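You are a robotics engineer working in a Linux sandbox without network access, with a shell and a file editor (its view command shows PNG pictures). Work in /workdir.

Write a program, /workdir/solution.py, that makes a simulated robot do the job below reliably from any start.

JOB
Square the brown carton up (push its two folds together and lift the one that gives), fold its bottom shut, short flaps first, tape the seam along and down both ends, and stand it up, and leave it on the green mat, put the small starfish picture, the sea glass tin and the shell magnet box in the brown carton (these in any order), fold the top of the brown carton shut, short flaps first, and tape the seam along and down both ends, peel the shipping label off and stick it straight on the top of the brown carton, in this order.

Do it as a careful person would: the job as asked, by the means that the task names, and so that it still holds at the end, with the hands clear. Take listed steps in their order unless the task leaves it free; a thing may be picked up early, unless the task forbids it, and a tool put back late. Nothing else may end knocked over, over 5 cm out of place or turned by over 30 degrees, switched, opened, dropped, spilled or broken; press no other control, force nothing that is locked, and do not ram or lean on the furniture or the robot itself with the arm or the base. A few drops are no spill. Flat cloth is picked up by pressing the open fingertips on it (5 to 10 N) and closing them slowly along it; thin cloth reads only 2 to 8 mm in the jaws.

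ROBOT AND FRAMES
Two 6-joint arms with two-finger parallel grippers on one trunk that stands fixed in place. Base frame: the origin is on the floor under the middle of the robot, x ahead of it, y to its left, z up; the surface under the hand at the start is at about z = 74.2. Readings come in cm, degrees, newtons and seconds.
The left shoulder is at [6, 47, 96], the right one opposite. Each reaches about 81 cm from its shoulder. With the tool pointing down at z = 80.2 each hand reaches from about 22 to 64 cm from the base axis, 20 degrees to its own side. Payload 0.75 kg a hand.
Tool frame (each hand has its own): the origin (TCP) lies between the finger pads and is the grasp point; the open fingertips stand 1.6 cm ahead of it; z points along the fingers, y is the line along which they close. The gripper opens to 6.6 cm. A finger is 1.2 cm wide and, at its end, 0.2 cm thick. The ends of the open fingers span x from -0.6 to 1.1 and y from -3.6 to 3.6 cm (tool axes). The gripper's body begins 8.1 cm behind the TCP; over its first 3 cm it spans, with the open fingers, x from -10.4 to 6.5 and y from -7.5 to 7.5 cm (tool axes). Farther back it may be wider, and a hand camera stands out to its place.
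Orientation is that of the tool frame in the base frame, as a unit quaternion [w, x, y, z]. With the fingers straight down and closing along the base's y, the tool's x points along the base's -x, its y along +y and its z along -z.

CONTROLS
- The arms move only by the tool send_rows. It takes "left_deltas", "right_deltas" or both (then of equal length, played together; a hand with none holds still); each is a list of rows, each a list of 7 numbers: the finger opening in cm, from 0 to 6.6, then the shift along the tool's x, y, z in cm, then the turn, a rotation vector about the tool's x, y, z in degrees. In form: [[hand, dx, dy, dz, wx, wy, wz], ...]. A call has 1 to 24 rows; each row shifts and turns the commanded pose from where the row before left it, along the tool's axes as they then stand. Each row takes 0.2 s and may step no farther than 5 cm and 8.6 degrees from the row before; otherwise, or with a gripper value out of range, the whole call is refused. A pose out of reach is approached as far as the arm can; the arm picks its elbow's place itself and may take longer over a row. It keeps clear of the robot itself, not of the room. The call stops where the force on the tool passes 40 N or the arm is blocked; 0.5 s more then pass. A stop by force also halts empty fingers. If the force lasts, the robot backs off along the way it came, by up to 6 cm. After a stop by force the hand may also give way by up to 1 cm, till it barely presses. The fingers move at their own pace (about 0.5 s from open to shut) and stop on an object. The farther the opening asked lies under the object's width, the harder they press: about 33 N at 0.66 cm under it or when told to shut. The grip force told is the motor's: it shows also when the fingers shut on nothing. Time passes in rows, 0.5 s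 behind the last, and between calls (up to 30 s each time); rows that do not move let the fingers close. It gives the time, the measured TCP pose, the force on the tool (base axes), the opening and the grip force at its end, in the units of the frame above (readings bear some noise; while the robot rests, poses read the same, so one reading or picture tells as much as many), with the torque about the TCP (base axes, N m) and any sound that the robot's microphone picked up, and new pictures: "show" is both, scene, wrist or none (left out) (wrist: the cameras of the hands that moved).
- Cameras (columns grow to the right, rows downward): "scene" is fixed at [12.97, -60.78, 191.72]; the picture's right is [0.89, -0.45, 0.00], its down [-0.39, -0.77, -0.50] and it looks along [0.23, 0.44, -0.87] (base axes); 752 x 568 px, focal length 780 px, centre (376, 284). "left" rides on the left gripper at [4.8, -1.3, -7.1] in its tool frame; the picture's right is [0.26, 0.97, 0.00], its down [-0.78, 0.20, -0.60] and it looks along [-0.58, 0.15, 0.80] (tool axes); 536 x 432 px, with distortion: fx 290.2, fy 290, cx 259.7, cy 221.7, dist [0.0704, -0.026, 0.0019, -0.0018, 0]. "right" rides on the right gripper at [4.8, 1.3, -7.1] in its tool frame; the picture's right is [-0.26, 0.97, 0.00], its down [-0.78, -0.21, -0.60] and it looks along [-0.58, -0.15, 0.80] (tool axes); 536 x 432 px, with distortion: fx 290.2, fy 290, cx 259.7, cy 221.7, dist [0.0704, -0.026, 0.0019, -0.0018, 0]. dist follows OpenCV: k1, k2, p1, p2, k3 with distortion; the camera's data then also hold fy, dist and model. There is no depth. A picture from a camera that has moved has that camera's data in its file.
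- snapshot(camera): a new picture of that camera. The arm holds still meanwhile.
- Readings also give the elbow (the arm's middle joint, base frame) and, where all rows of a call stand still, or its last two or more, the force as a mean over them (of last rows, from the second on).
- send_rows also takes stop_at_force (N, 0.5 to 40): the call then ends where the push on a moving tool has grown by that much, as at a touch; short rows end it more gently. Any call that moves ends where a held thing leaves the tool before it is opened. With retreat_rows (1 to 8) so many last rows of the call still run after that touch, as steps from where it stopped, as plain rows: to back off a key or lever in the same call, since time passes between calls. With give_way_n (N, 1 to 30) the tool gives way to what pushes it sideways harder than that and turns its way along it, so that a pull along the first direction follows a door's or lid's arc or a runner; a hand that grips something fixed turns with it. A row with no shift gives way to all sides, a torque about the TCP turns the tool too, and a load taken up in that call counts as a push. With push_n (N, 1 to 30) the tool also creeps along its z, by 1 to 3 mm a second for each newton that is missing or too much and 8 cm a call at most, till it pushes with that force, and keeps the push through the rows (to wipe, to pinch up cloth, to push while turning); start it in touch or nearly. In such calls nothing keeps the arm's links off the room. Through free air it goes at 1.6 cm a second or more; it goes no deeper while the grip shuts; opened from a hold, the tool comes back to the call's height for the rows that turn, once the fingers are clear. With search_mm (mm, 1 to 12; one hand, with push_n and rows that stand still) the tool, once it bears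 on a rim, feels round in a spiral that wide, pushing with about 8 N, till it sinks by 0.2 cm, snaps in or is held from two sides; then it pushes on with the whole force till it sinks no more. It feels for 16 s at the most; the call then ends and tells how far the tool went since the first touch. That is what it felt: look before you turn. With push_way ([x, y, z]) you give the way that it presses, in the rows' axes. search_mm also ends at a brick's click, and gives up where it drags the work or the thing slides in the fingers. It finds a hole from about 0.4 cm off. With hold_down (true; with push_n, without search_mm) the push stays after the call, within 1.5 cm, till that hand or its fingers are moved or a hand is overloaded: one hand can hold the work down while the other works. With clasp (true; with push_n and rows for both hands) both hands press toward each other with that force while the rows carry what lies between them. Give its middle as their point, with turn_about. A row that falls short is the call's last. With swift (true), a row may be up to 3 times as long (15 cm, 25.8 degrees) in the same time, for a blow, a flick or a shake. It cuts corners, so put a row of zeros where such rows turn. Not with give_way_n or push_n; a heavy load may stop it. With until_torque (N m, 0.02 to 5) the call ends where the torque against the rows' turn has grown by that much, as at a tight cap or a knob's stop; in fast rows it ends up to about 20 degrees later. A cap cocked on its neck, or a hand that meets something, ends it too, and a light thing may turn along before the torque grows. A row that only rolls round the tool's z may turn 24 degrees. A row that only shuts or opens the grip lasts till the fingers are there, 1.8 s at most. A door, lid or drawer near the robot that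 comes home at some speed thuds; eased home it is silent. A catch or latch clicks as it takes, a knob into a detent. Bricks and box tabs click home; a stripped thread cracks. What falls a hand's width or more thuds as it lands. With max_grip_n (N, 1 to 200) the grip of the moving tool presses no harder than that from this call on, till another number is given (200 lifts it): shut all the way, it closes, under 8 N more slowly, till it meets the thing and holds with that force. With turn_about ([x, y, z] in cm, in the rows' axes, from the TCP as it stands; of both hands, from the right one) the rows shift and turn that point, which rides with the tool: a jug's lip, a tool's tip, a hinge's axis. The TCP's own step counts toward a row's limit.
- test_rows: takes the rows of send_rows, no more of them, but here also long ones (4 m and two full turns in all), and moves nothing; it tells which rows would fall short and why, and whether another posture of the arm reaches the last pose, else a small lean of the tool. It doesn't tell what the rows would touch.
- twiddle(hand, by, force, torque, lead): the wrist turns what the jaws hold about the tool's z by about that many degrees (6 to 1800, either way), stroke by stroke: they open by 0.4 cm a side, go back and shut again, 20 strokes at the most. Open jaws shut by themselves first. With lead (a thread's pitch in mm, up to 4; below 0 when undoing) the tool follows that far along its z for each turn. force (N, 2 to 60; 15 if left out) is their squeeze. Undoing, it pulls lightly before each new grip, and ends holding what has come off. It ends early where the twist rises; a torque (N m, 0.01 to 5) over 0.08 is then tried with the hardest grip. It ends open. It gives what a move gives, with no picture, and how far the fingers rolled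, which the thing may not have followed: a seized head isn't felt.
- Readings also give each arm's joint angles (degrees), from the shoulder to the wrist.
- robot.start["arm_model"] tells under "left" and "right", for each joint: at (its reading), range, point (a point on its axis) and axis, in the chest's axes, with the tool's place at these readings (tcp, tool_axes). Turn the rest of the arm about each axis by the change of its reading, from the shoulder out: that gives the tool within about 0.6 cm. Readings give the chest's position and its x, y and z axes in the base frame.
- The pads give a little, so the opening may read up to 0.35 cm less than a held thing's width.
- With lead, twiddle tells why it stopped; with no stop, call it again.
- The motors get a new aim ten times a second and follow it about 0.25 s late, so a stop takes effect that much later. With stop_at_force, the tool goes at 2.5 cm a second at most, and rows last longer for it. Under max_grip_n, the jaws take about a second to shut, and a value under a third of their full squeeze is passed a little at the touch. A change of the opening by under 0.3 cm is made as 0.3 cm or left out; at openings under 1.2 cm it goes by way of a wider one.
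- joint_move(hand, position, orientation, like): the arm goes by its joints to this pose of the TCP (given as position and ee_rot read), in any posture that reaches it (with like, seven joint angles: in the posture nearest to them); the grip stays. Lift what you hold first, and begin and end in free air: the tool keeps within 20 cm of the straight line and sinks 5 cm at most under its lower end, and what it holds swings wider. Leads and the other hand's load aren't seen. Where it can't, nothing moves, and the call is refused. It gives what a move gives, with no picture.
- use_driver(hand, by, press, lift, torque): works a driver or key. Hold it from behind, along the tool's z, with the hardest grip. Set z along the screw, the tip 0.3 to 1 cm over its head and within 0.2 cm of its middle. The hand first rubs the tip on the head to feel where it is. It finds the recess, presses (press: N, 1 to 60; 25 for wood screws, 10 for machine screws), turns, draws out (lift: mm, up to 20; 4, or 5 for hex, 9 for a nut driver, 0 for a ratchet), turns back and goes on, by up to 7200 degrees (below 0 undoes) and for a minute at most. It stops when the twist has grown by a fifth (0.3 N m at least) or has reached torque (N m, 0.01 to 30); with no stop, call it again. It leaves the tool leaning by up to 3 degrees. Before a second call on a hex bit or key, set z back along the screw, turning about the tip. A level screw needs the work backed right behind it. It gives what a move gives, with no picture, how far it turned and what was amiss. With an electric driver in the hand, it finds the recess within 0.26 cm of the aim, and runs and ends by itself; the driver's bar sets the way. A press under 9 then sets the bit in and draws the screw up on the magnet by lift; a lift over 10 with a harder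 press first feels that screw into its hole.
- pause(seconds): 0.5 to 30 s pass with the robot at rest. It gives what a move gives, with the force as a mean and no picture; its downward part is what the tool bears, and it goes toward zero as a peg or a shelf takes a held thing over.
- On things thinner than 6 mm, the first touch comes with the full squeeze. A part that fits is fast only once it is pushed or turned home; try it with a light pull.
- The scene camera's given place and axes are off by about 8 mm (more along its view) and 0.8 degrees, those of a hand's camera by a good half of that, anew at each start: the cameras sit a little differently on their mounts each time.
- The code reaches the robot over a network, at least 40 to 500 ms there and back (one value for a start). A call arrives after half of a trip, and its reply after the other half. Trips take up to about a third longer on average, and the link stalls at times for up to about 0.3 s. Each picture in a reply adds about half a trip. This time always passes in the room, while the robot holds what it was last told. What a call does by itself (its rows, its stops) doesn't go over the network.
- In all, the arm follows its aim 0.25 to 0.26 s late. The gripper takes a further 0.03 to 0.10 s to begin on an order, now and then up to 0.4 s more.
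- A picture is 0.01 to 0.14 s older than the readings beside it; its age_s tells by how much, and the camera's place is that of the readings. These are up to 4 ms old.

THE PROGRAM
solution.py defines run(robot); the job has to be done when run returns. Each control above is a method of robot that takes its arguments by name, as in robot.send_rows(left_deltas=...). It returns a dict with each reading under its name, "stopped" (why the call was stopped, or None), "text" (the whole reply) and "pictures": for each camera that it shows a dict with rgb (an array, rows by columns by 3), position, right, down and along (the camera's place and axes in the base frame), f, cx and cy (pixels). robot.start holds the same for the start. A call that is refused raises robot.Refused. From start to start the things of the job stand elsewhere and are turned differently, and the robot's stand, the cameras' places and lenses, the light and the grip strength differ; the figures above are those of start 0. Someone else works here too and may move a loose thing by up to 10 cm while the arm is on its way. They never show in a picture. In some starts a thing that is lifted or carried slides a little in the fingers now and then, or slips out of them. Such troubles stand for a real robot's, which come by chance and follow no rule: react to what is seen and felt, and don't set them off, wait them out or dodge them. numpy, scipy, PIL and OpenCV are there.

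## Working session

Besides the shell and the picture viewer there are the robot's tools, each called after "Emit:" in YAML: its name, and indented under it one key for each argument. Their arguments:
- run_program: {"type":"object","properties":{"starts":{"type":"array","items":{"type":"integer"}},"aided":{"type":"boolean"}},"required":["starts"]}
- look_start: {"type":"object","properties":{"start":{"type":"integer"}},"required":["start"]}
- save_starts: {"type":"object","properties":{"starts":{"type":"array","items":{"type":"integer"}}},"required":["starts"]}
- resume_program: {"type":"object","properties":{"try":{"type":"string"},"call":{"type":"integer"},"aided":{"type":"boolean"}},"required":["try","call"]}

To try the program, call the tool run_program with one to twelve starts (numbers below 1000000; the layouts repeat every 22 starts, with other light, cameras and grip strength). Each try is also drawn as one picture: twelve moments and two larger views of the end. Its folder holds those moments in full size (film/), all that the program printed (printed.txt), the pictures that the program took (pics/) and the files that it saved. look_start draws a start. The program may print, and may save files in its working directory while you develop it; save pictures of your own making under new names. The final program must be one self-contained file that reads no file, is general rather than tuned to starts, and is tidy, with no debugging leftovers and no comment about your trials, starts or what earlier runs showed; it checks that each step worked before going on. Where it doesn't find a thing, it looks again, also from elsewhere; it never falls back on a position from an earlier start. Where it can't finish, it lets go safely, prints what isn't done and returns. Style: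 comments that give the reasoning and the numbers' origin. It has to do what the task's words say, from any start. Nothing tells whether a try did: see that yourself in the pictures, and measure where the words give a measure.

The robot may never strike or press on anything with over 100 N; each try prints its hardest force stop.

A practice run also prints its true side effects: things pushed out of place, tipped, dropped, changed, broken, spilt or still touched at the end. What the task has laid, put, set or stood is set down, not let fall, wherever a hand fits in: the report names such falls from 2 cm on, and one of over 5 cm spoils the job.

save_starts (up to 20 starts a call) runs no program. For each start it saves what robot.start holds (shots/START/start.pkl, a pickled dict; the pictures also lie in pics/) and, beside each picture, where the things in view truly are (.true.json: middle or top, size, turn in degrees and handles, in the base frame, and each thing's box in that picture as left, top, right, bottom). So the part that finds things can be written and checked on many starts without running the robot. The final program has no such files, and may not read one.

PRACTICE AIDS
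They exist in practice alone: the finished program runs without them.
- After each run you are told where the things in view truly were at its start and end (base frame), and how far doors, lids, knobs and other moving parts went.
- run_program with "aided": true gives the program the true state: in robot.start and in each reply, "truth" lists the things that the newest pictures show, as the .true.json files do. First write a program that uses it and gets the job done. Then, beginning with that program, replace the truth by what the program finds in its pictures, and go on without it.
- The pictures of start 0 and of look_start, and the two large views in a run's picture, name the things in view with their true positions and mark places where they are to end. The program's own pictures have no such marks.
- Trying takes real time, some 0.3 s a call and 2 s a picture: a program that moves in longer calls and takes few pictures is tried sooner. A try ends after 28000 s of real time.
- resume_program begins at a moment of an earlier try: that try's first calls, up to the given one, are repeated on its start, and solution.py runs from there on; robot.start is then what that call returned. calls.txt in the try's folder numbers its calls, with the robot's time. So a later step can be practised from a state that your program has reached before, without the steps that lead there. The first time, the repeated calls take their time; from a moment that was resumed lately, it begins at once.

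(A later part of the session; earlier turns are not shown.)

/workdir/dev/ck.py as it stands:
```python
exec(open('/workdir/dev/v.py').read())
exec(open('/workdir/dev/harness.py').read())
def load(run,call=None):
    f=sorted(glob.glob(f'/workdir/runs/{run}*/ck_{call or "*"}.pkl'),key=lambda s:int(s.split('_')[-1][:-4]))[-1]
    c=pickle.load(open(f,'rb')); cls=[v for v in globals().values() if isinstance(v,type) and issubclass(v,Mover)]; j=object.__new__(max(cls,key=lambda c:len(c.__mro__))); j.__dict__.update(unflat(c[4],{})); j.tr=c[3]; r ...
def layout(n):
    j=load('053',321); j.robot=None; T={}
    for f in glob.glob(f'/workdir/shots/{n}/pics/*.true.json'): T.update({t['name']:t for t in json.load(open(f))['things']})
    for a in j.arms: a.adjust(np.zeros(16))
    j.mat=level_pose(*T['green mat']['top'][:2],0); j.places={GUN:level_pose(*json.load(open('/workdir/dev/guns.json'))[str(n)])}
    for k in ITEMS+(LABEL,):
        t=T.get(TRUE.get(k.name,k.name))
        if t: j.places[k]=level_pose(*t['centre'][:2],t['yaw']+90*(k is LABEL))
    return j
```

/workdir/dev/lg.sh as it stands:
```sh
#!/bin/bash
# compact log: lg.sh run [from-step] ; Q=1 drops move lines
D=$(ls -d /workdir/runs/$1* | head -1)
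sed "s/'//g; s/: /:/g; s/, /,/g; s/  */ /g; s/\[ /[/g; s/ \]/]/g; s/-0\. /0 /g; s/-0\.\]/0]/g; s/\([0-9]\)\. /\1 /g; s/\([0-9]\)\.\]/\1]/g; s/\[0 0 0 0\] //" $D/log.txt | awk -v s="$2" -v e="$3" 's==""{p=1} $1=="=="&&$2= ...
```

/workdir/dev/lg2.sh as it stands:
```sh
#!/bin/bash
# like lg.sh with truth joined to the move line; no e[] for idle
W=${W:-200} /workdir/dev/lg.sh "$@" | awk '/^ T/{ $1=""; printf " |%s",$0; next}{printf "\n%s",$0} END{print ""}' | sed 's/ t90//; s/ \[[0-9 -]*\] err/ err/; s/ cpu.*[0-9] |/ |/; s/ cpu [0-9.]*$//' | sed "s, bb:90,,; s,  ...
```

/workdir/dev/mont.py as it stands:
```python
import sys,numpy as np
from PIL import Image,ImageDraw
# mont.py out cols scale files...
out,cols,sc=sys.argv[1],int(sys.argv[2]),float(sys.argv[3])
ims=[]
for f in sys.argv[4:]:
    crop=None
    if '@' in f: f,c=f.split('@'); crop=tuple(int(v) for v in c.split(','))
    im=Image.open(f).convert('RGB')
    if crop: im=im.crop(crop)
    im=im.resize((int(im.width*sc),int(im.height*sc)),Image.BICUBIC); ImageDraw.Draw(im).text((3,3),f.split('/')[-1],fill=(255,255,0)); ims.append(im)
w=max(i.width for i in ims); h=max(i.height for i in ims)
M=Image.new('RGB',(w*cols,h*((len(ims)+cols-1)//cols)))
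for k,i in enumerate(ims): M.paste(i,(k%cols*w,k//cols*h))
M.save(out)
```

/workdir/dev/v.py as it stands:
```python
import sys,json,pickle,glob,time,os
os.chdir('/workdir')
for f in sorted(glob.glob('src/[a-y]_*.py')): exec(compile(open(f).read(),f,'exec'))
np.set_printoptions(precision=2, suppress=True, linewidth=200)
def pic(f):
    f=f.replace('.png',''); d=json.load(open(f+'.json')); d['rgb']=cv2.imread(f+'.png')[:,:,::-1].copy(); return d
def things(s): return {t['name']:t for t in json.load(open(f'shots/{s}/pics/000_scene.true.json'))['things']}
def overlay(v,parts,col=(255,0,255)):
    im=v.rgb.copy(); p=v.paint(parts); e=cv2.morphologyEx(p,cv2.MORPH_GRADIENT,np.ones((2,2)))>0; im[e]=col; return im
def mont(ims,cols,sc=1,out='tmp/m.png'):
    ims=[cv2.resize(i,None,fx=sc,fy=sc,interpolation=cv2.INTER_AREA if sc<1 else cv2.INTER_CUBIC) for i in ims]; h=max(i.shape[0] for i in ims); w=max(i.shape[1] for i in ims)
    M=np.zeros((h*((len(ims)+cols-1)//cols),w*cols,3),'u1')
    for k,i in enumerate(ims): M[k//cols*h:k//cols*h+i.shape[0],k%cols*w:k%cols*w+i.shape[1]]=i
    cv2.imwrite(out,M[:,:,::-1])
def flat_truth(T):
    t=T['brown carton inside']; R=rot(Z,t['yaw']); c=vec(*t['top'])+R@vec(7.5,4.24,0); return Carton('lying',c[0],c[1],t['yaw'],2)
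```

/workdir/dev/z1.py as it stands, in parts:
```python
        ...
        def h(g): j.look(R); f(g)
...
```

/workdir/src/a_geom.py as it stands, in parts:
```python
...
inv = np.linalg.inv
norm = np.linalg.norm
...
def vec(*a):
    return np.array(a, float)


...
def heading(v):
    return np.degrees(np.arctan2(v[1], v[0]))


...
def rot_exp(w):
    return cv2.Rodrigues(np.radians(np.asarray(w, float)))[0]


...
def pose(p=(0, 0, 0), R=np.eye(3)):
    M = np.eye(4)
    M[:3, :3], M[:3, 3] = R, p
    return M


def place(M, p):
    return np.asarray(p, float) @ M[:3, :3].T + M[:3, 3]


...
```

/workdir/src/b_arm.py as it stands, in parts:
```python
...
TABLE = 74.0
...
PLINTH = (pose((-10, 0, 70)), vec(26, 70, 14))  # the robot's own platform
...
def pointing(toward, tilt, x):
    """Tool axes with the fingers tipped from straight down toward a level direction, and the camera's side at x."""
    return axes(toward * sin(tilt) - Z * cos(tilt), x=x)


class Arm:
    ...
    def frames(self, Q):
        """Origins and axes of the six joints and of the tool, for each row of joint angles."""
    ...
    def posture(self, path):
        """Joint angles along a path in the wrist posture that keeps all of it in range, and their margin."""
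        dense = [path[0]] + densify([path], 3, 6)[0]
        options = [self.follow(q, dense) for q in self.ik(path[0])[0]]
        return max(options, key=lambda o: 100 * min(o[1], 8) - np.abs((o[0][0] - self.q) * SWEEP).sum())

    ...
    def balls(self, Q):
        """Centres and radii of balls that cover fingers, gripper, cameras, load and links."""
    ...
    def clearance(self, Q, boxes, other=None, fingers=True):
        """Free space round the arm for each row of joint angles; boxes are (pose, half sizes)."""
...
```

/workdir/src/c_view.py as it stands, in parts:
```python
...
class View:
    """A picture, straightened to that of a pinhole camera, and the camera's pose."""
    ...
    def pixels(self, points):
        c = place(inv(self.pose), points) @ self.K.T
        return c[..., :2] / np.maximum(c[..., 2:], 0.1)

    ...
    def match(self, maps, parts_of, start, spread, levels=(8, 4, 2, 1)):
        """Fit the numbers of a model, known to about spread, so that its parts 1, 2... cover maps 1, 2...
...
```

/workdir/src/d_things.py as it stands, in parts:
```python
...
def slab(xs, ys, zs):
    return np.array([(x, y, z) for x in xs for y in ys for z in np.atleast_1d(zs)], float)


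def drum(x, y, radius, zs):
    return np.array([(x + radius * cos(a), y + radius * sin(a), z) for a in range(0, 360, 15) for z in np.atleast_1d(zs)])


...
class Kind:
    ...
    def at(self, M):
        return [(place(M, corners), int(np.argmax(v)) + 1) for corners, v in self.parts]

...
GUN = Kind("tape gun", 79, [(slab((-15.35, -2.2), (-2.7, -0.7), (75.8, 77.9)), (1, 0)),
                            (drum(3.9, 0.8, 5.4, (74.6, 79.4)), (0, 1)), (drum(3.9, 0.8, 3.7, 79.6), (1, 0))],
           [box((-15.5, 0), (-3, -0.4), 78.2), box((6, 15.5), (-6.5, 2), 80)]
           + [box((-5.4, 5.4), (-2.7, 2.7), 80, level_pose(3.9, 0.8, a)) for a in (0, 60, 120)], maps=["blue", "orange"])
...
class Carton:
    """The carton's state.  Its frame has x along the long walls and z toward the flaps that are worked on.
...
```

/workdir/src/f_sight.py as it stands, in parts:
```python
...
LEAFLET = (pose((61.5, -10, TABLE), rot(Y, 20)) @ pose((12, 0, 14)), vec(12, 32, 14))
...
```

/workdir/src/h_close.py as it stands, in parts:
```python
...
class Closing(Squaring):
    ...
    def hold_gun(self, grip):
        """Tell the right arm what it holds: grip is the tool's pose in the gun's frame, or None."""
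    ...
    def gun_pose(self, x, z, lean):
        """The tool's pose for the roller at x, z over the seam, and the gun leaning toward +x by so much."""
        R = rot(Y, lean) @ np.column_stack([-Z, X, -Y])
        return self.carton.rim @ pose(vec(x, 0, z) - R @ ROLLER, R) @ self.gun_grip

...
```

```bash
cd /workdir; W=330 dev/lg2.sh 064 | sed 's/bt:90 ft:90 lt:90 rt:90//' | cut -c1-330 | head -90; ls runs/064*/pics/*png
```

```text
resumed /workdir/runs/063_start15/ck_513.pkl gun2 12.2
== gun2 call 513 t 1166
 spot tape gun 0.88 [45.6 -45.7] 5 err [-0.3 -0.1] 2
 spot tape gun 0.92 [45.7 -45.7] 4 err [-0.2 -0.1] 1
523 r[42.7 -47.7 78.1] e[-0.1 -0.1 0] F[1 -1 2] g5 | bt:90 ft:90 lt:90 C[49.9,1.0,79.2] y-52
524 r[42.8 -47.6 75.1] e[0 0 0] F[1 -1 1] g5
525 r[42.8 -47.7 75] e[0 -0.1 -0.1] F[2 -1 8] g2.3
528 r[60.1 -48.5 90.2] e[-0.1 0 -0.8] F[0 0 -7] g2.2 | bt:90 ft:90 lt:90 C[49.9,1.0,79.2] y-52 G[0.3 0.2 -0.2] tw-0,-4
true gun [0.3 0.2 76.6] -4.210007808949263 {name:blue tape gun,centre:[45.7,-45.3,90.3],size:[30.7,12.5,5.8],yaw:8.0,tilt:4,foot_top_z:[86.2,94.4],handles:[[36.7,-48.3,91.1]]}
== show call 532 t 1202
true gun [0.9 -0.1 76.2] -9.201420205261202 {name:blue tape gun,centre:[61.4,-23.7,90.6],size:[30.7,12.5,5.8],yaw:120.0,tilt:92,foot_top_z:[80.5,100.6],handles:[[65.7,-31.2,94.6]]}
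true gun [0.8 -0.2 76.2] -8.712611407806829 {name:blue tape gun,centre:[60.4,-22.8,97.9],size:[30.7,12.5,5.8],yaw:117.0,tilt:96,foot_top_z:[82.4,113.5],handles:[[62.7,-27.7,105.8]]}
== tape2 call 547 t 1224
 carton [43.9 -4.1] turn -51.8 skew 90 err [-0.0 -0.4] turn 0.2 skew 0 agree 0.98 misfit 1091 | bt:90 ft:90 rt:90 C[49.9,1.0,79.2] y-52 G[18.9 15.3 8.0] tw96,-99
552 r[53.4 -15.6 79.1] e[0.3 0.2 0.2] F[1 0 -3] g2.2 | bt:90 ft:90 rt:90 C[49.9,1.0,79.2] y-52 G[-0.1 -0.1 -0.0] tw0,-0
556 r[53 -15.2 79.1] e[0.3 -0.1 0.1] F[4 0 -6] g2.2 | bt:90 ft:90 rt:90 C[49.8,1.0,79.2] y-52 G[-0.0 -0.0 -0.1] tw1,-1
557 r[52.7 -15 79.1] e[0.3 -0.2 0.1] F[5 0 -6] g2.2
558 r[52.6 -14.8 79] e[0.4 -0.2 0.1] F[4 0 -6] g2.2 | bt:90 ft:90 rt:90 C[49.8,1.0,79.2] y-52 G[-0.1 -0.0 -0.1] tw1,-0
559 r[52.3 -14.4 79.1] e[0.3 -0.1 0.1] F[5 0 -8] g2.2 | bt:90 ft:90 rt:90 C[49.8,1.0,79.2] y-52 G[-0.0 0.0 -0.0] tw1,-1
560 r[52 -14.2 79.1] e[0.3 -0.1 0.1] F[5 0 -7] g2.2 | bt:90 ft:90 rt:90 C[49.8,1.0,79.2] y-52 G[-0.1 -0.0 -0.1] tw0,-1
561 r[51.9 -13.9 79.1] e[0.3 -0.1 0.1] F[5 0 -8] g2.2 | bt:90 ft:90 rt:90 C[49.8,1.0,79.2] y-52 G[-0.1 0.0 0.0] tw1,-0
562 r[51.7 -13.7 79] e[0.4 -0.2 0] F[5 0 -7] g2.2 | bt:90 ft:90 rt:90 C[49.8,1.0,79.2] y-52 G[-0.1 -0.0 -0.0] tw0,-1
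563 r[51.6 -13.6 79] e[0.6 -0.4 0.1] F[5 0 -7] g2.2 | bt:90 ft:90 rt:90 C[49.8,1.0,79.2] y-52 G[0.0 0.0 -0.0] tw1,-0
564 r[51.6 -13.6 78.9] e[0.7 -0.6 0] F[4 -1 -8] g2.2 | bt:90 ft:90 rt:90 C[49.8,1.0,79.2] y-52 G[-0.1 -0.0 -0.1] tw1,-0
565 !! heard:rip
565 r[51.3 -13.6 79] e[0 -0.2 0] F[4 -4 -5] g2.2 | bt:90 ft:90 rt:90 C[49.8,1.0,79.2] y-52 G[-0.1 0.0 -0.0] tw2,-0
566 !! heard:snap,rip
566 r[51.2 -13.3 80.3] e[-0.1 0.1 0.3] F[2 -4 -6] g2.2 | bt:90 ft:90 rt:90 C[49.8,1.0,79.2] y-52 G[-0.2 0.1 -0.0] tw3,-1
567 !! heard:rip
567 r[51.5 -13.1 85] e[0.2 0.3 1.3] F[0 -2 -3] g2.2 | bt:90 ft:90 rt:90 C[49.8,1.0,79.2] y-52 G[-0.1 0.2 -0.1] tw3,-1
568 r[50.9 -12.8 85.6] e[-0.4 0.6 1.1] F[0 0 -7] g2.2 | bt:90 ft:90 rt:90 C[49.8,1.0,79.2] y-52 G[0.0 0.1 0.0] tw2,0
569 r[51 -12.7 86.6] e[-0.2 0.6 1] F[5 0 -6] g2.2 | bt:90 ft:90 rt:90 C[49.8,1.0,79.2] y-52 G[0.1 -0.0 -0.1] tw1,-1
570 r[50.1 -12 85.9] e[-0.3 0.4 0.3] F[4 0 -6] g2.2 | bt:90 ft:90 rt:90 C[49.8,1.0,79.2] y-52 G[0.1 0.0 -0.0] tw1,-1
571 !! heard:rip
571 r[49.3 -11.3 85.4] e[-0.4 0.2 0] F[3 1 -2] g2.2 | bt:90 ft:90 rt:90 C[49.8,1.0,79.2] y-52 G[0.0 -0.0 -0.0] tw1,-1
572 !! heard:rip,rip,rip
572 r[44.1 -4.8 85.3] e[-0.5 0.2 0] F[3 2 -1] g2.2 | bt:90 ft:90 rt:90 C[49.8,1.0,79.2] y-52 G[-0.0 0.0 0.0] tw1,-1
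573 !! heard:rip
573 r[43.3 -3.9 85.3] e[-0.7 0.2 0] F[3 1 -1] g2.2 | bt:90 ft:90 rt:90 C[49.8,1.0,79.2] y-52 G[-0.0 0.0 -0.0] tw0,-1
574 r[43.4 -4.2 85.2] e[-0.5 -0.1 -0.2] F[2 2 -1] g2.2 | bt:90 ft:90 rt:90 C[49.8,1.0,79.2] y-52 G[-0.1 -0.0 0.0] tw0,-1
575 !! heard:rip
575 l[38.8 1.8 84.9] e[-0.3 0.2 -0.3] F[1 -1 -1] g6.6 | bt:90 ft:90 rt:90 C[49.8,0.9,79.2] y-52 G[-0.1 0.0 -0.1] tw0,-1
576 l[36.6 4.6 91.3] e[-0.1 -0.2 0.1] F[2 -3 -2] g6.6 | bt:90 ft:90 rt:90 C[49.8,0.9,79.2] y-52 G[-0.2 0.0 -0.1] tw0,-1
577 l[48.2 -0.7 88] e[0 0 0] F[-4 3 0] g2.1 | bt:90 ft:90 rt:90 C[49.8,0.9,79.2] y-52 G[-0.2 0.1 -0.0] tw0,-1
578 l[48.2 -0.8 84.6] e[0 -0.1 0.2] F[1 1 2] g0 | bt:90 ft:90 rt:90 C[49.8,0.9,79.2] y-52 G[-0.3 0.1 -0.0] tw0,-1
579 l[48.3 -0.7 84.5] e[0 0 0.1] F[2 -2 18] g0 | bt:90 ft:90 rt:90 C[49.8,1.0,79.2] y-52 G[-0.3 0.1 0.1] tw1,-1
 carton [43.9 -4.2] turn -51.8 skew 90 err [0.1 -0.5] turn 0.2 skew 0 agree 0.95 misfit 4223 | bt:90 ft:90 lt:90 C[49.8,1.0,79.2] y-52 G[-0.3 0.1 0.1] tw1,-1
582 !! heard:rip,rip
582 r[39.6 0.8 85.2] e[-0.4 0 0.4] F[-1 -3 1] g2.2 | bt:90 ft:90 lt:90 C[49.8,1.0,79.2] y-52 G[-0.1 -0.0 0.1] tw0,-0
583 !! heard:rip,rip
583 r[35.9 4.7 84.8] e[-1.6 0.7 -0.3] F[-2 -2 -3] g2.2 | bt:90 ft:90 lt:90 C[49.8,1.0,79.2] y-52 G[-0.0 -0.0 0.0] tw-1,-0
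584 r[35.9 4.7 84.7] e[-1.3 0.4 -0.5] F[-2 -4 -2] g2.2 | bt:90 ft:90 lt:90 C[49.8,1.0,79.2] y-52 G[-0.1 0.0 -0.1] tw-0,-1
585 r[35.6 5.6 83.9] e[-0.8 0.2 -0.8] F[0 -5 -5] g2.2 | bt:90 ft:90 lt:90 C[49.8,1.0,79.2] y-52 G[-0.2 0.0 0.0] tw-0,-1
586 r[35.4 6.5 83.7] e[-0.1 0.1 0.3] F[0 -7 -4] g2.2 | bt:90 ft:90 lt:90 C[49.8,1.0,79.2] y-52 G[-0.2 0.1 -0.0] tw-0,-1
587 r[35.3 6.6 83.6] e[-0.1 0.1 0.2] F[0 -7 -4] g2.2 | bt:90 ft:90 lt:90 C[49.8,1.0,79.2] y-52 G[-0.2 0.1 0.0] tw0,0
588 r[35.7 5.8 82.2] e[-0.2 -0.2 -1.2] F[0 10 -6] g2.2 | bt:90 ft:90 lt:90 C[49.8,1.0,79.2] y-52 G[-0.2 0.2 -0.0] tw-0,-0
589 r[35.8 5.5 81.5] e[-0.4 -0.1 -1.9] F[-2 14 -7] g2.2 | bt:90 ft:90 lt:90 C[49.8,1.0,79.2] y-52 G[-0.2 0.1 -0.0] tw-0,-1
590 !! heard:rip
590 r[35.8 5.4 80.7] e[-0.6 0.1 -2.7] F[-1 16 -7] g2.2 | bt:90 ft:90 lt:90 C[49.8,1.0,79.2] y-52 G[-0.3 0.2 0.0] tw-0,-0
591 !! heard:rip
591 r[35.7 5.3 80.1] e[-0.9 0.2 -3.2] F[-3 19 -8] g2.2 | bt:90 ft:90 lt:90 C[49.8,1.0,79.2] y-52 G[-0.3 0.0 0.1] tw-1,0
592 !! heard:rip
592 r[36.1 5.1 80.6] e[-0.1 -0.5 -2.5] F[-2 4 -6] g2.2 | bt:90 ft:90 lt:90 C[49.8,1.0,79.2] y-52 G[-0.2 -0.1 0.1] tw-3,1
593 !! heard:rip
593 r[36.4 5.3 77.8] e[0.2 -0.3 -0.4] F[-3 -6 -1] g2.2 | bt:90 ft:90 lt:90 C[49.8,1.0,79.2] y-52 G[-0.1 -0.1 0.2] tw-4,2
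594 r[35.5 6.4 77.6] e[-0.1 0.2 -0.1] F[1 6 -6] g2.2 | bt:90 ft:90 lt:90 C[49.8,1.0,79.2] y-52 G[-0.1 -0.2 0.1] tw-3,1
595 r[35.2 6.6 77.7] e[-0.3 0.1 -0.2] F[2 6 -5] g2.2
596 l[48 -0.5 84.6] e[-0.2 0.2 -0.5] F[0 -1 -2] g0 | bt:90 ft:90 lt:90 C[49.8,1.0,79.2] y-52 G[-0.1 -0.2 0.1] tw-4,1
597 !! heard:snap
597 l[47.3 6.2 90.7] e[0 0 -0.3] F[4 -2 -1] g0 r[29.7 13.5 91] e[-0.3 0 0.1] F[1 -2 -5] g2.2
598 STOP stopped in row 5 (right hand):the arm was blocked; the commanded pose is now the measured one
598 r[31.6 9.4 83.2] e[-18.2 21.1 -6.9] F[-2 -4 -4] g2.2 | bt:90 ft:90 lt:90 C[49.8,1.0,79.2] y-52 G[-0.1 -0.2 0.0] tw-3,-0
 File "solution.py",line 410,in go
 self.play(tracks,**options)
 File "solution.py",line 390,in play
 raise (Shortfall if "blocked" in stopped else Trouble)("the arm was stopped:" + stopped)
<run_path>.Shortfall:the arm was stopped:stopped in row 5 (right hand):the arm was blocked; the commanded pose is now the measured one

runs/064_start15/pics/581_right.png
runs/064_start15/pics/587_right.png
runs/064_start15/pics/592_right.png
runs/064_start15/pics/595_right.png
runs/064_start15/pics/597_scene.png
runs/064_start15/pics/604_right.png
runs/064_start15/pics/606_scene.png
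runs/064_start15/pics/610_right.png
runs/064_start15/pics/612_scene.png
runs/064_start15/pics/616_scene.png
runs/064_start15/pics/646_scene.png
```

```bash
cd /workdir
ls runs/064_start15/film; cd runs/064_start15; python3 ../../dev/mont.py ../../tmp/m.png 3 0.7 film/08* film/09* film/10* film/11* pics/606_scene.png pics/612_scene.png; tail -22 calls.txt
```

```text
00_817s.png
01_860s.png
02_906s.png
03_1006s.png
04_1063s.png
05_1119s.png
06_1183s.png
07_1202s.png
08_1218s.png
09_1230s.png
10_1284s.png
11_1330s.png
577 1278.6 s send_rows
578 1280.6 s send_rows
579 1282.4 s send_rows
580 1283.7 s pause
581 1284.0 s snapshot
582 1289.8 s send_rows
583 1295.0 s send_rows
584 1296.2 s send_rows
585 1301.4 s send_rows
586 1306.6 s send_rows
587 1307.6 s send_rows
588 1309.4 s send_rows
589 1310.6 s send_rows
590 1311.8 s send_rows
591 1313.0 s send_rows
592 1314.0 s send_rows
593 1317.2 s send_rows
594 1322.4 s send_rows
595 1323.6 s send_rows
596 1325.0 s send_rows
597 1328.4 s send_rows
598 1330.2 s send_rows
```

View /workdir/tmp/m.png

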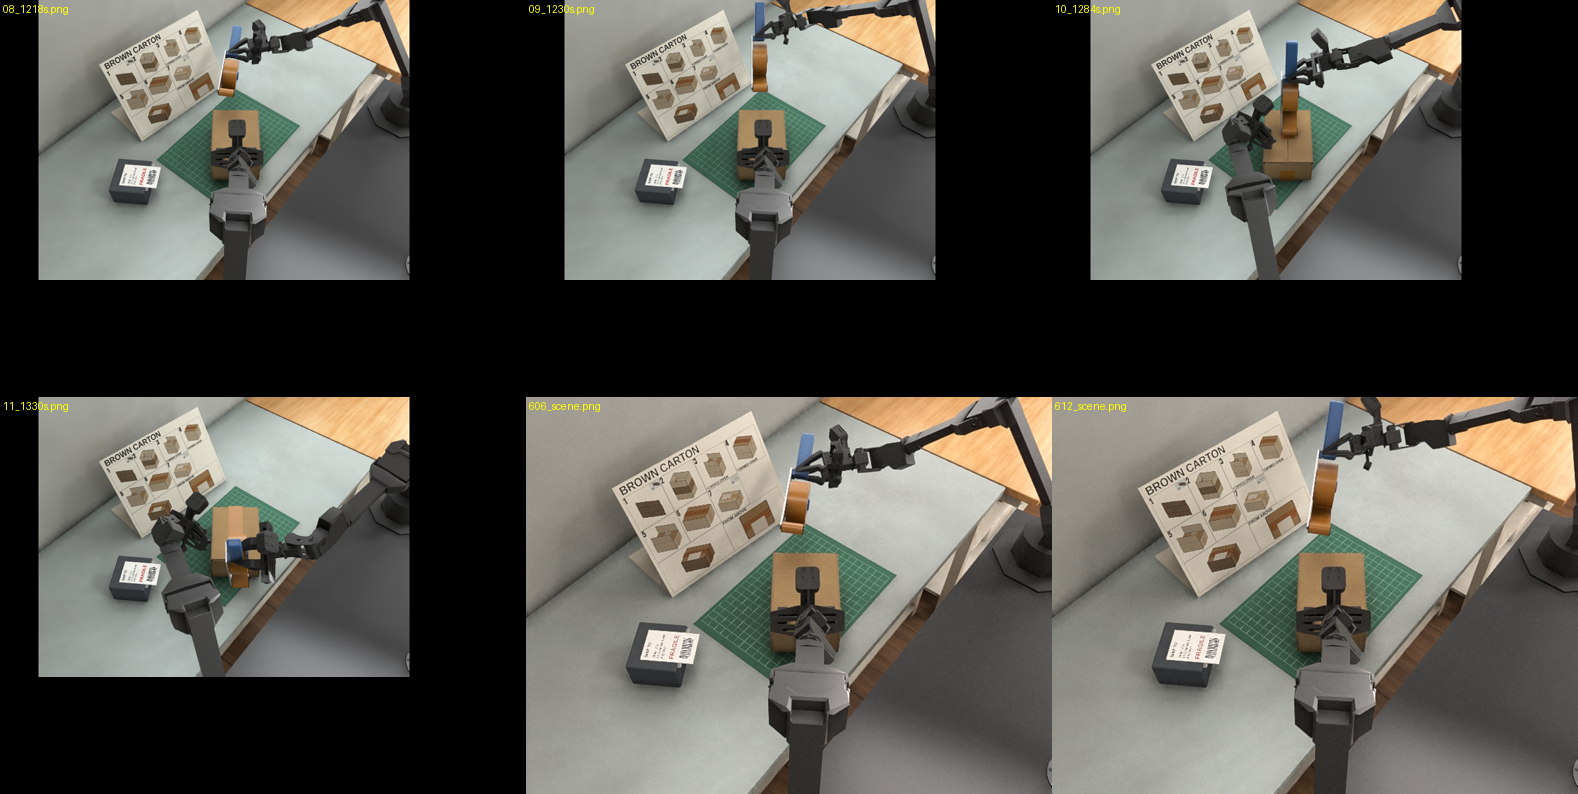

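```bash
cd /workdir; cat > tmp/t4.py <<'E'
exec(open('/workdir/dev/ck.py').read())
for run,call in (('053',245),('064',547)):
    j=load(run,call); R=j.right; print(run,j.carton.x,j.carton.y,j.carton.turn,R.balance,R.point)
    for p in ((17,4,45),(12.5,-5,45),(12.5,0,55),(0,1.4,15),(-11,1.4,-15),(-13.7,-0.6,-65),(-12.5,-5.8,-65),(-13.5,-6,-30),(-22.5,-4,-25),(-22.5,7,-25)):
        M=j.gun_pose(*p); Q,m=R.posture([M]); q=Q[0]; f=R.frames(q)
        out=[(f[k][0][0]-R.shoulder)@f[0][1][0,:,0] for k in (2,4,6)]; w=vec(0.091,0.1,0.042)@out
        g=(place(M,R.balance)-R.shoulder)@f[0][1][0,:,0]*0.04
        print(p,q.round(),'m%.0f'%m,np.round(out),'own %.1f gun %.1f sum %.1f'%(w,g,w+g),'wrist',f[4][0][0].round())
E
timeout 100 python3 tmp/t4.py; dev/lg2.sh 053 | cut -c1-120 | sed -n 35,55p
```

```text
053 44.08411577250428 -3.990670231550374 -48.36517865033208 [ 5.5 -1.2  0.5] [17.5  3.4  2.6]
(17, 4, 45) [  6.  28.  85. 104.  44. -70.] m42 [19. 47. 61.] own 9.0 gun 2.4 sum 11.4 wrist [ 53. -42. 108.]
(12.5, -5, 45) [ 10.  33.  96. 123.  47. -94.] m37 [21. 44. 60.] own 8.9 gun 2.3 sum 11.2 wrist [ 50. -39.  99.]
(12.5, 0, 55) [  8.  33.  93. 118.  48. -78.] m38 [21. 45. 60.] own 9.0 gun 2.3 sum 11.3 wrist [ 51. -40. 101.]
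(0, 1.4, 15) [  38.   10.  105.  158.   16. -144.] m14 [11. 38. 58.] own 7.2 gun 2.3 sum 9.5 wrist [ 36. -23. 112.]
(-11, 1.4, -15) [ 69.  17.  91.  79. -30. -87.] m54 [14. 43. 60.] own 8.1 gun 2.3 sum 10.4 wrist [ 21.  -7. 114.]
(-13.7, -0.6, -65) [  87.   45.   64.   81.  -55. -134.] m25 [26. 54. 66.] own 10.5 gun 2.5 sum 12.9 wrist [  9.   7. 103.]
(-12.5, -5.8, -65) [  86.   48.   69.   75.  -56. -125.] m22 [26. 53. 65.] own 10.4 gun 2.4 sum 12.9 wrist [10.  6. 98.]
(-13.5, -6, -30) [ 78.  30.  86.  73. -43. -90.] m40 [20. 47. 62.] own 9.2 gun 2.4 sum 11.5 wrist [ 16.  -1. 105.]
(-22.5, -4, -25) [  84.   37.   69.   87.  -46. -102.] m33 [23. 52. 65.] own 10.0 gun 2.5 sum 12.5 wrist [ 11.   4. 108.]
(-22.5, 7, -25) [ 84.  34.  53. -75.  48.  53.] m20 [22. 52. 65.] own 9.9 gun 2.5 sum 12.4 wrist [ 11.   4. 119.]
064 43.96116459999884 -4.113563475905083 -50.03097263779546 [ 6.1 -1.   1.7] [17.6  3.6  5.6]
(17, 4, 45) [  3.  34.  85. -82. -49. 109.] m36 [21. 48. 60.] own 9.2 gun 2.3 sum 11.5 wrist [ 54. -45. 103.]
(12.5, -5, 45) [  8.  40.  94. -66. -50.  88.] m30 [24. 45. 59.] own 9.1 gun 2.3 sum 11.4 wrist [ 51. -41.  94.]
(12.5, 0, 55) [  5.  41.  91. -70. -54. 103.] m30 [24. 46. 59.] own 9.3 gun 2.2 sum 11.5 wrist [ 52. -43.  95.]
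(0, 1.4, 15) [ 38.  13. 108. -29. -15.  42.] m57 [12. 38. 57.] own 7.3 gun 2.3 sum 9.6 wrist [ 36. -24. 108.]
(-11, 1.4, -15) [ 70.  21.  91. -91.  33.  88.] m49 [16. 44. 60.] own 8.4 gun 2.3 sum 10.7 wrist [ 21.  -5. 110.]
(-13.7, -0.6, -65) [ 88.  60.  48. -89.  64.  39.] m11 [29. 58. 66.] own 11.1 gun 2.4 sum 13.6 wrist [ 7. 11. 97.]
(-12.5, -5.8, -65) [ 88.  63.  52. -93.  64.  48.] m8 [29. 57. 65.] own 11.1 gun 2.4 sum 13.5 wrist [ 8. 10. 92.]
(-13.5, -6, -30) [ 79.  38.  81. -95.  46.  84.] m32 [23. 49. 62.] own 9.6 gun 2.4 sum 12.0 wrist [ 15.   1. 101.]
(-22.5, -4, -25) [ 85.  45.  63. -82.  50.  73.] m26 [25. 54. 65.] own 10.4 gun 2.5 sum 13.0 wrist [ 11.   7. 104.]
(-22.5, 7, -25) [ 85.  40.  50. -69.  55.  51.] m17 [24. 54. 65.] own 10.3 gun 2.5 sum 12.8 wrist [ 11.   7. 115.]
287 !! heard:rip,rip
287 r[35.8 4.4 92.5] e[-1 0.8 -0.3] F[-2 -3 1] g2.2 | C[38.2,-8.8,86.6] y-48 G[0.4 -0.2 -0.1] tw-1,-0
288 r[35.7 4.4 92.4] e[-0.8 0.5 -0.5] F[-1 -3 -1] g2.2 | C[38.1,-8.8,86.6] y-48 G[0.2 -0.2 -0.1] tw-1,-0
289 !! heard:rip
289 r[35.1 5.1 91.4] e[-0.6 0.2 -1.1] F[0 -5 -4] g2.2 | C[38.3,-8.7,86.6] y-48 G[0.2 -0.1 -0.1] tw-0,-0
290 r[34.7 5.9 90.6] e[0 0 -0.2] F[0 -5 -4] g2.2 | C[38.3,-8.7,86.6] y-48 G[0.2 0.0 -0.1] tw-0,0
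291 r[34.7 5.9 90.5] e[0.1 -0.1 -0.3] F[0 -4 -5] g2.2 | C[38.3,-8.7,86.6] y-48 G[0.1 -0.1 -0.0] tw-1,0
292 r[35 5.4 90] e[-0.2 0 -0.8] F[0 6 -6] g2.2 | C[38.3,-8.7,86.6] y-48 G[0.1 -0.1 -0.2] tw-0,-0
293 r[35.1 5.3 89.8] e[-0.3 0.1 -1] F[0 8 -6] g2.2 | C[38.3,-8.7,86.6] y-48 G[0.1 -0.1 -0.1] tw-0,-0
294 r[35.1 5.3 89.9] e[-0.5 0.4 -0.9] F[-2 8 -4] g2.2 | C[38.2,-8.7,86.6] y-48 G[0.1 -0.1 -0.1] tw-1,0
295 r[35.3 5.3 90] e[0 0 -0.6] F[-4 1 -3] g2.2 | C[38.2,-8.7,86.6] y-48 G[0.2 -0.1 -0.0] tw-1,0
296 !! heard:rip
296 r[35.2 5.2 84.8] e[0 -0.1 -0.8] F[-5 3 -1] g2.2 | C[38.2,-8.7,86.6] y-48 G[0.2 -0.0 -0.1] tw-1,0
297 r[34.3 6.5 85.1] e[-0.3 0.4 -0.3] F[0 5 -4] g2.2 | C[38.3,-8.7,86.6] y-48 G[0.3 -0.2 -0.1] tw-1,0
298 r[32.6 8.4 85.9] e[0.1 0.1 -0.3] F[0 -2 -5] g2.2 | C[38.3,-8.7,86.6] y-48 G[0.2 -0.3 0.0] tw-1,1
299 r[30.4 10.7 86.8] e[-0.1 0.2 0] F[0 -5 -4] g2.2 | C[38.3,-8.7,86.6] y-48 G[0.3 -0.2 -0.1] tw-1,1
300 !! heard:snap
300 r[28.6 12.8 87.3] e[0.1 0.1 -0.1] F[0 -6 -4] g2.2 | C[38.3,-8.7,86.6] y-48 G[0.2 -0.2 -0.1] tw-1,0
301 l[47.9 -0.6 92.4] e[-0.1 -0.1 -0.2] F[0 0 -1] g0
302 l[46.7 6.1 98.1] e[0 -0.2 -0.3] F[4 -3 0] g0 r[28.5 12.9 97.6] e[0 0.2 -0.8] F[0 0 -7] g2.2 | C[38.3,-8.7,86.6] y-48
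303 r[50.6 -11 98] e[0.3 0.1 0.4] F[-3 -1 -4] g2.2 | C[38.3,-8.7,86.6] y-48 G[0.4 -0.3 -0.2] tw-0,-1
```

```bash
cd /workdir
cat > tmp/t5.py <<'E'
exec(open('/workdir/dev/ck.py').read())
j=layout(15); R=j.right; R.grip=2
def tq(M):
    Q,m=R.posture([M]); f=R.frames(Q[0]); u=f[0][1][0,:,0]
    return vec(0.091,0.1,0.042)@[(f[k][0][0]-R.shoulder)@u for k in (2,4,6)]+(place(M,R.balance)-R.shoulder)@u*0.04
way=((17,4,45),(12.5,-5,45),(12.5,0,55),(0,1.4,15),(-11,1.4,-15),(-13.7,-0.6,-62),(-12.5,-5.8,-62),(-13.5,-6,-30),(-24,-4,5),(-24,5,5))
for pitch in (10,0):
  for x,y,t in ((44,-4,-52),(40,-4,-52),(42,-8,-50),(40,-8,-50),(40,-8,-44),(40,-10,-48),(38,-8,-50),(42,-10,-46),(44,-10,-46),(42,-12,-44)):
    o=''
    for st in ('on flaps','on bottom'):
      for sw in (0,8):
        j.carton=Carton(st,x,y,t); j.hold_gun(pose((-3.9,-1.7,76.6),pointing(X,pitch+sw,X))); P=[j.gun_pose(*p) for p in way]
        T=[tq(M) for M in P]; Q,m=R.posture(P)
        o+=' | %.1f %.1f m%.0f q5 %.0f lf%.1f pl%.1f'%(max(T[:3]),max(T[3:]),m,np.abs(Q[:,4]).min(),R.clearance(Q,[LEAFLET],fingers=False).min(),R.clearance(Q,[],fingers=False).min())
    print(pitch,x,y,t,o)
E
timeout 300 python3 tmp/t5.py; python3 - <<'E'
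import json,glob
for n in range(20):
    for f in glob.glob(f'/workdir/shots/{n}/pics/*.true.json'):
        for t in json.load(open(f))['things']:
            if 'leaflet' in t['name']: print(n,t['centre'],t['yaw'],end='; '); break
        else: continue
        break
E
```

```text
10 44 -4 -52  | 10.8 13.3 m19 q5 15 lf1.6 pl7.0 | 11.0 13.6 m10 q5 3 lf1.6 pl7.6 | 11.1 13.4 m11 q5 27 lf-0.9 pl-0.2 | 11.2 13.7 m7 q5 14 lf-0.9 pl0.3
10 40 -4 -52  | 9.8 13.1 m19 q5 17 lf5.4 pl6.9 | 10.0 13.5 m10 q5 3 lf5.4 pl7.0 | 10.2 13.3 m11 q5 30 lf-0.5 pl-0.5 | 10.3 13.6 m7 q5 17 lf0.1 pl0.1
10 42 -8 -50  | 10.4 12.0 m29 q5 16 lf2.9 pl6.9 | 10.6 12.3 m27 q5 3 lf2.9 pl7.6 | 10.7 12.2 m20 q5 30 lf-0.5 pl-0.5 | 10.9 12.4 m18 q5 16 lf0.1 pl0.1
10 40 -8 -50  | 9.9 11.9 m29 q5 16 lf4.7 pl6.4 | 10.1 12.2 m26 q5 3 lf4.7 pl6.4 | 10.3 12.1 m20 q5 31 lf-0.5 pl-0.5 | 10.4 12.4 m18 q5 18 lf0.1 pl0.1
10 40 -8 -44  | 10.8 11.1 m35 q5 15 lf3.0 pl4.7 | 11.1 11.4 m33 q5 3 lf3.0 pl4.7 | 11.1 11.4 m25 q5 30 lf-0.5 pl-0.5 | 11.3 11.6 m24 q5 16 lf0.1 pl0.1
10 40 -10 -48  | 10.2 11.2 m34 q5 16 lf4.2 pl5.8 | 10.4 11.4 m32 q5 3 lf4.2 pl5.8 | 10.5 11.4 m25 q5 31 lf-0.5 pl-0.5 | 10.6 11.7 m23 q5 17 lf0.1 pl0.1
10 38 -8 -50  | 9.4 11.9 m29 q5 17 lf4.6 pl4.6 | 9.6 12.2 m26 q5 4 lf4.6 pl4.6 | 9.8 12.1 m20 q5 32 lf-0.5 pl-0.5 | 10.0 12.3 m18 q5 18 lf0.1 pl0.1
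10 42 -10 -46  | 11.0 11.0 m36 q5 15 lf1.7 pl6.9 | 11.2 11.2 m34 q5 3 lf1.7 pl7.1 | 11.2 11.3 m26 q5 30 lf-0.8 pl-0.5 | 11.4 11.5 m25 q5 16 lf-0.8 pl0.1
10 44 -10 -46  | 11.5 11.1 m36 q5 14 lf-0.2 pl6.9 | 11.7 11.3 m34 q5 1 lf-0.2 pl7.6 | 11.7 11.4 m26 q5 29 lf-2.7 pl-0.5 | 11.9 11.6 m25 q5 15 lf-2.7 pl0.1
10 42 -12 -44  | 11.2 10.3 m38 q5 15 lf1.1 pl6.6 | 11.5 10.5 m36 q5 3 lf1.1 pl6.6 | 11.5 10.6 m28 q5 30 lf-1.4 pl-0.5 | 11.7 10.8 m28 q5 17 lf-1.4 pl0.1
0 44 -4 -52  | 10.6 12.9 m22 q5 31 lf1.6 pl6.3 | 10.7 13.2 m20 q5 18 lf1.6 pl6.8 | 11.0 13.1 m14 q5 43 lf-0.9 pl-0.1 | 11.1 13.3 m12 q5 31 lf-0.9 pl-0.2
0 40 -4 -52  | 9.8 12.8 m23 q5 33 lf5.4 pl6.1 | 9.8 13.0 m20 q5 20 lf5.4 pl6.7 | 10.2 13.0 m14 q5 47 lf-1.4 pl-1.4 | 10.2 13.2 m12 q5 34 lf-0.7 pl-0.7
0 42 -8 -50  | 10.3 11.7 m31 q5 32 lf2.9 pl6.1 | 10.4 11.9 m30 q5 19 lf2.9 pl6.7 | 10.6 11.9 m22 q5 46 lf-1.4 pl-1.4 | 10.7 12.1 m21 q5 33 lf-0.7 pl-0.7
0 40 -8 -50  | 9.8 11.6 m31 q5 33 lf4.7 pl6.1 | 9.9 11.8 m30 q5 20 lf4.7 pl6.4 | 10.2 11.9 m22 q5 48 lf-1.4 pl-1.4 | 10.2 12.1 m21 q5 34 lf-0.7 pl-0.7
0 40 -8 -44  | 10.6 10.9 m36 q5 32 lf3.0 pl4.7 | 10.8 11.1 m35 q5 19 lf3.0 pl4.7 | 10.9 11.2 m26 q5 47 lf-1.4 pl-1.4 | 11.1 11.4 m26 q5 33 lf-0.7 pl-0.7
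0 40 -10 -48  | 10.0 10.9 m36 q5 33 lf4.2 pl5.8 | 10.1 11.1 m35 q5 20 lf4.2 pl5.8 | 10.3 11.2 m26 q5 48 lf-1.4 pl-1.4 | 10.4 11.4 m25 q5 35 lf-0.7 pl-0.7
0 38 -8 -50  | 9.3 11.5 m31 q5 34 lf4.6 pl4.6 | 9.4 11.8 m30 q5 21 lf4.6 pl4.6 | 9.8 11.8 m22 q5 49 lf-1.4 pl-1.4 | 9.8 12.0 m21 q5 36 lf-0.7 pl-0.7
0 42 -10 -46  | 10.8 10.8 m37 q5 32 lf1.7 pl6.1 | 10.9 10.9 m36 q5 19 lf1.7 pl6.7 | 11.1 11.1 m27 q5 46 lf-1.4 pl-1.4 | 11.2 11.2 m27 q5 33 lf-0.8 pl-0.7
0 44 -10 -46  | 11.3 10.9 m36 q5 31 lf-0.2 pl6.1 | 11.4 11.0 m36 q5 18 lf-0.2 pl6.7 | 11.5 11.2 m26 q5 44 lf-2.7 pl-1.3 | 11.7 11.3 m26 q5 32 lf-2.7 pl-0.7
0 42 -12 -44  | 11.0 10.1 m38 q5 32 lf1.1 pl6.1 | 11.2 10.2 m38 q5 19 lf1.1 pl6.6 | 11.3 10.5 m27 q5 46 lf-1.4 pl-1.4 | 11.4 10.6 m28 q5 33 lf-1.4 pl-0.7
```

```bash
cd /workdir; cat >> tmp/t5.py <<'E'
j.carton=Carton('on bottom',40,-10,-48); j.hold_gun(pose((-3.9,-1.7,76.6),pointing(X,0,X)))
for p in way:
    Q,m=R.posture([j.gun_pose(*p)]); P,r=R.balls(Q); h=P[0,:,2]-TABLE-r; e=np.abs(P[0]-PLINTH[0][:3,3])-PLINTH[1]; g=norm(np.maximum(e,0),axis=1)-r
    print(p,h.argmin(),h.min().round(1),g.argmin(),g.min().round(1),P[0,g.argmin()])
E
sed -i 's/^for pitch in (10,0):/for pitch in ():/' tmp/t5.py; timeout 300 python3 tmp/t5.py; grep -h -A3 leaflet runs/0[3-5]*/pics/*.true.json 2>/dev/null | head; grep -l leaflet shots/*/pics/*.json | head -3
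```

```text
(17, 4, 45) 14 10.8 25 16.4 [ 13.8 -47.  105.4]
(12.5, -5, 45) 14 1.8 25 14.8 [ 15.4 -46.2 103.8]
(12.5, 0, 55) 14 4.7 25 15.3 [ 15.  -46.5 104.3]
(0, 1.4, 15) 15 8.6 25 18.4 [  9.5 -44.5 107.4]
(-11, 1.4, -15) 15 8.6 15 13.9 [32.6 -1.8 85.4]
(-13.7, -0.6, -62) 15 6.6 8 3.8 [12.2  5.9 90.4]
(-12.5, -5.8, -62) 15 1.4 8 -1.4 [13.   5.  85.2]
(-13.5, -6, -30) 15 1.2 8 6.2 [16.6  1.1 92.8]
(-24, -4, 5) 15 3.2 15 5.1 [23.9  7.8 80. ]
(-24, 5, 5) 15 12.2 15 6.6 [23.9  7.8 89. ]
```

```bash
cd /workdir/runs/064_start15; python3 ../../dev/mont.py ../../tmp/m.png 3 0.9 pics/592_right.png pics/595_right.png pics/604_right.png pics/610_right.png pics/587_right.png pics/581_right.png; cat ../../dev/v.py
```

```text
import sys,json,pickle,glob,time,os
os.chdir('/workdir')
for f in sorted(glob.glob('src/[a-y]_*.py')): exec(compile(open(f).read(),f,'exec'))
np.set_printoptions(precision=2, suppress=True, linewidth=200)
def pic(f):
    f=f.replace('.png',''); d=json.load(open(f+'.json')); d['rgb']=cv2.imread(f+'.png')[:,:,::-1].copy(); return d
def things(s): return {t['name']:t for t in json.load(open(f'shots/{s}/pics/000_scene.true.json'))['things']}
def overlay(v,parts,col=(255,0,255)):
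    im=v.rgb.copy(); p=v.paint(parts); e=cv2.morphologyEx(p,cv2.MORPH_GRADIENT,np.ones((2,2)))>0; im[e]=col; return im
def mont(ims,cols,sc=1,out='tmp/m.png'):
    ims=[cv2.resize(i,None,fx=sc,fy=sc,interpolation=cv2.INTER_AREA if sc<1 else cv2.INTER_CUBIC) for i in ims]; h=max(i.shape[0] for i in ims); w=max(i.shape[1] for i in ims)
    M=np.zeros((h*((len(ims)+cols-1)//cols),w*cols,3),'u1')
    for k,i in enumerate(ims): M[k//cols*h:k//cols*h+i.shape[0],k%cols*w:k%cols*w+i.shape[1]]=i
    cv2.imwrite(out,M[:,:,::-1])
def flat_truth(T):
    t=T['brown carton inside']; R=rot(Z,t['yaw']); c=vec(*t['top'])+R@vec(7.5,4.24,0); return Carton('lying',c[0],c[1],t['yaw'],2)
```

View /workdir/tmp/m.png

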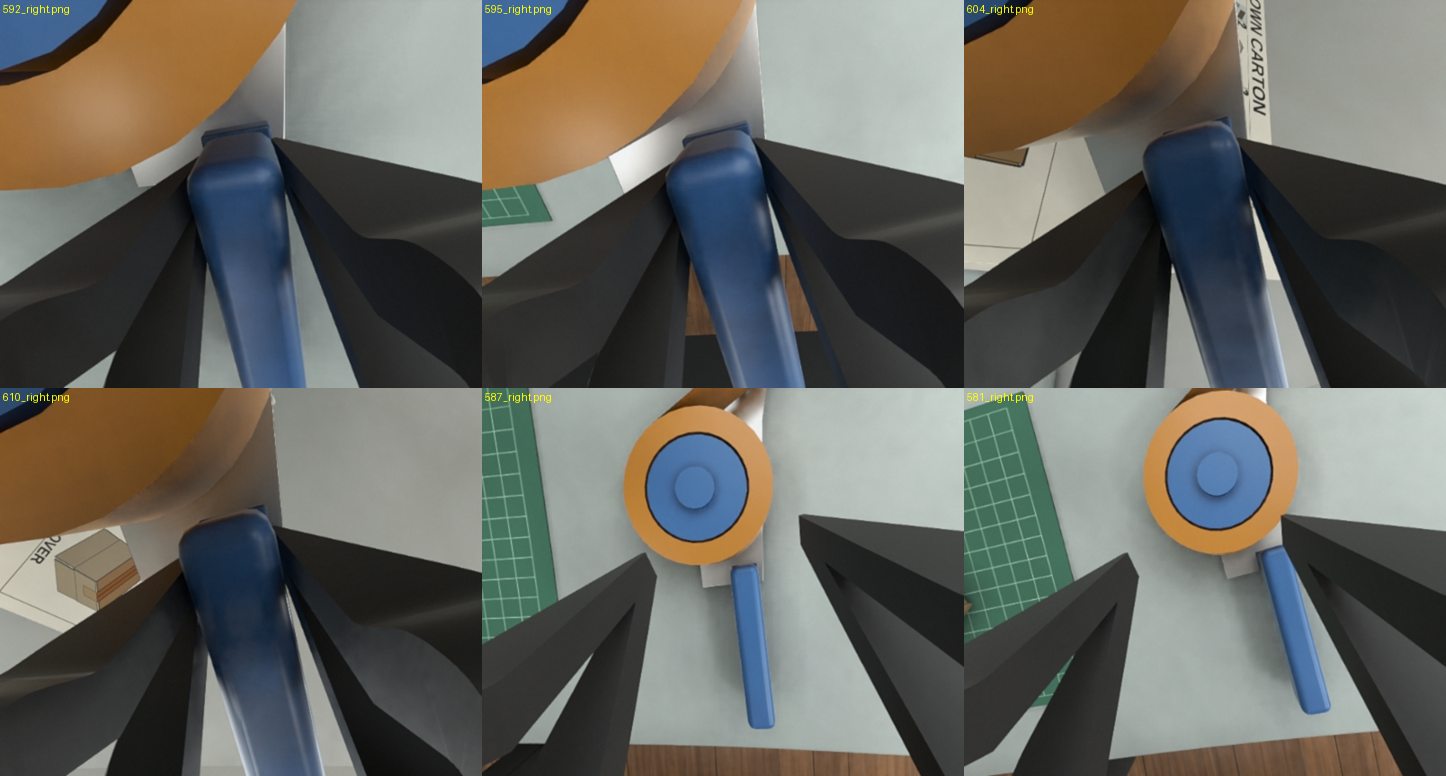

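```bash
cd /workdir; cat > tmp/t6.py <<'E'
exec(open('/workdir/dev/ck.py').read())
def looks(run):
    d=glob.glob(f'runs/{run}*')[0]; f=open(d+'/looks.pkl','rb'); out=[]; pics=sorted(glob.glob(d+'/pics/*.png'))
    while True:
        try: out.append(pickle.load(f))
        except EOFError: break
    return out,pics
ims=[]
for run,ck,names in (('064',532,('597','606','612','616','646')),('063',526,('591',))):
    j=load(run,ck); L,P=looks(run); P=[p for p in P if 'scene' in p or 'right' in p or 'left' in p][-len(L):]
    for l,p in zip(L,P):
        if p.split('/')[-1][:3] not in names: continue
        v=View(pic(p)); v.pose=l[2]; v.clear=np.float32(np.unpackbits(l[3])[:v.clear.size].reshape(v.clear.shape)); G=l[5][1][0]@inv(j.gun_grip)
        g=l[6].get('blue tape gun'); a,b=place(inv(G),vec(*g['centre'])),place(inv(G),vec(*g['handles'][0])); d=a-b
        pv=pose((-3.7,-1.7,76.7))
        def T(p): return pv@pose((p[0],0,p[1]),rot_exp((0,p[2],p[3])))@inv(pv)
        STRIP=[(np.vstack([drum(14.15,-5.1,1.3,(74.6,79.4)),slab([8],[2.5,4],(74.6,79.4))]),2)]
        o=''
        for maps,parts in (([v.blue],lambda M:GUN.at(M)[:1]),([v.blue,v.orange],GUN.at),([v.blue,v.orange],lambda M:[(place(M,c),n) for c,n in STRIP]+GUN.at(M))):
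            fit,ag=v.match(maps,lambda p:parts(G@T(p)),np.zeros(4),(0.8,0.8,12,2),(8,4,2,1)); o+=' | %s %.2f c%s'%(fit.round(1),ag,(place(T(fit),(0,0,76.9))-a).round(1))
        print(p[-13:],'true sw %.1f'%-heading((d[0],d[2])),o)
        c=v.pixels(place(G,(0,0,77))).astype(int); s=np.s_[max(c[1]-110,0):c[1]+110,c[0]-110:c[0]+110]
        ims+=[overlay(v,parts(G@T(fit)))[s],np.uint8(255*np.dstack([v.orange,v.clear*0.3,v.blue]))[s]]
mont(ims,6,1.2)
E
timeout 200 python3 tmp/t6.py
```

```text
597_scene.png true sw 4.2  | [ 0.5  0.6  4.1 -0.4] 0.98 c[ 0.2 -0.3  0.7] | [ -0.8   0.3  20.8 -15.3] 0.55 c[-0.9 -1.3 -0.9] | [ -0.8   0.1  22.7 -16.2] 0.50 c[-1.  -1.3 -1.1]
606_scene.png true sw 9.2  | [ 0.6 -0.2  9.4 -1.2] 0.78 c[-0.3  0.  -0.1] | [ 2.3 -0.4  9.2  8. ] 0.65 c[ 1.1  0.6 -0.3] | [ 1.  -0.3  8.2 -3.3] 0.59 c[ 0.2 -0.1 -0.1]
612_scene.png true sw 8.7  | [ 0.4 -0.5 12.3  5.3] 0.94 c[-0.6  0.5 -0.6] | [ 1.9 -0.4  9.  -5.2] 0.80 c[ 1.2 -0.2 -0.3] | [ 0.5 -0.1  8.9 -4.2] 0.78 c[-0.2 -0.1 -0. ]
616_scene.png true sw 9.7  | [ 0.4 -0.4 11.4  0.4] 0.89 c[-0.4  0.2 -0.4] | [ 2.3 -0.3  8.5 -1.4] 0.77 c[ 1.6  0.1 -0.1] | [ 0.8 -0.1  9.2 -7.8] 0.75 c[ 0.2 -0.3  0.1]
646_scene.png true sw 9.1  | [-0.  -0.4 13.9  6.7] 0.98 c[-1.1  0.6 -0.6] | [  3.8  -0.4   9.4 -15.8] 0.85 c[ 3.3 -0.9 -0.4] | [ 1.2 -0.   9.1 -3.7] 0.86 c[ 0.5 -0.   0. ]
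591_scene.png true sw 6.0  | [ 0.2 -0.4  8.2 -2.9] 0.96 c[-0.4 -0.  -0.4] | [ 2.3 -0.3  5.3  1. ] 0.81 c[ 1.6  0.2 -0.1] | [ 0.5 -0.1  5.9 -5.8] 0.78 c[-0.1 -0.2  0. ]
```

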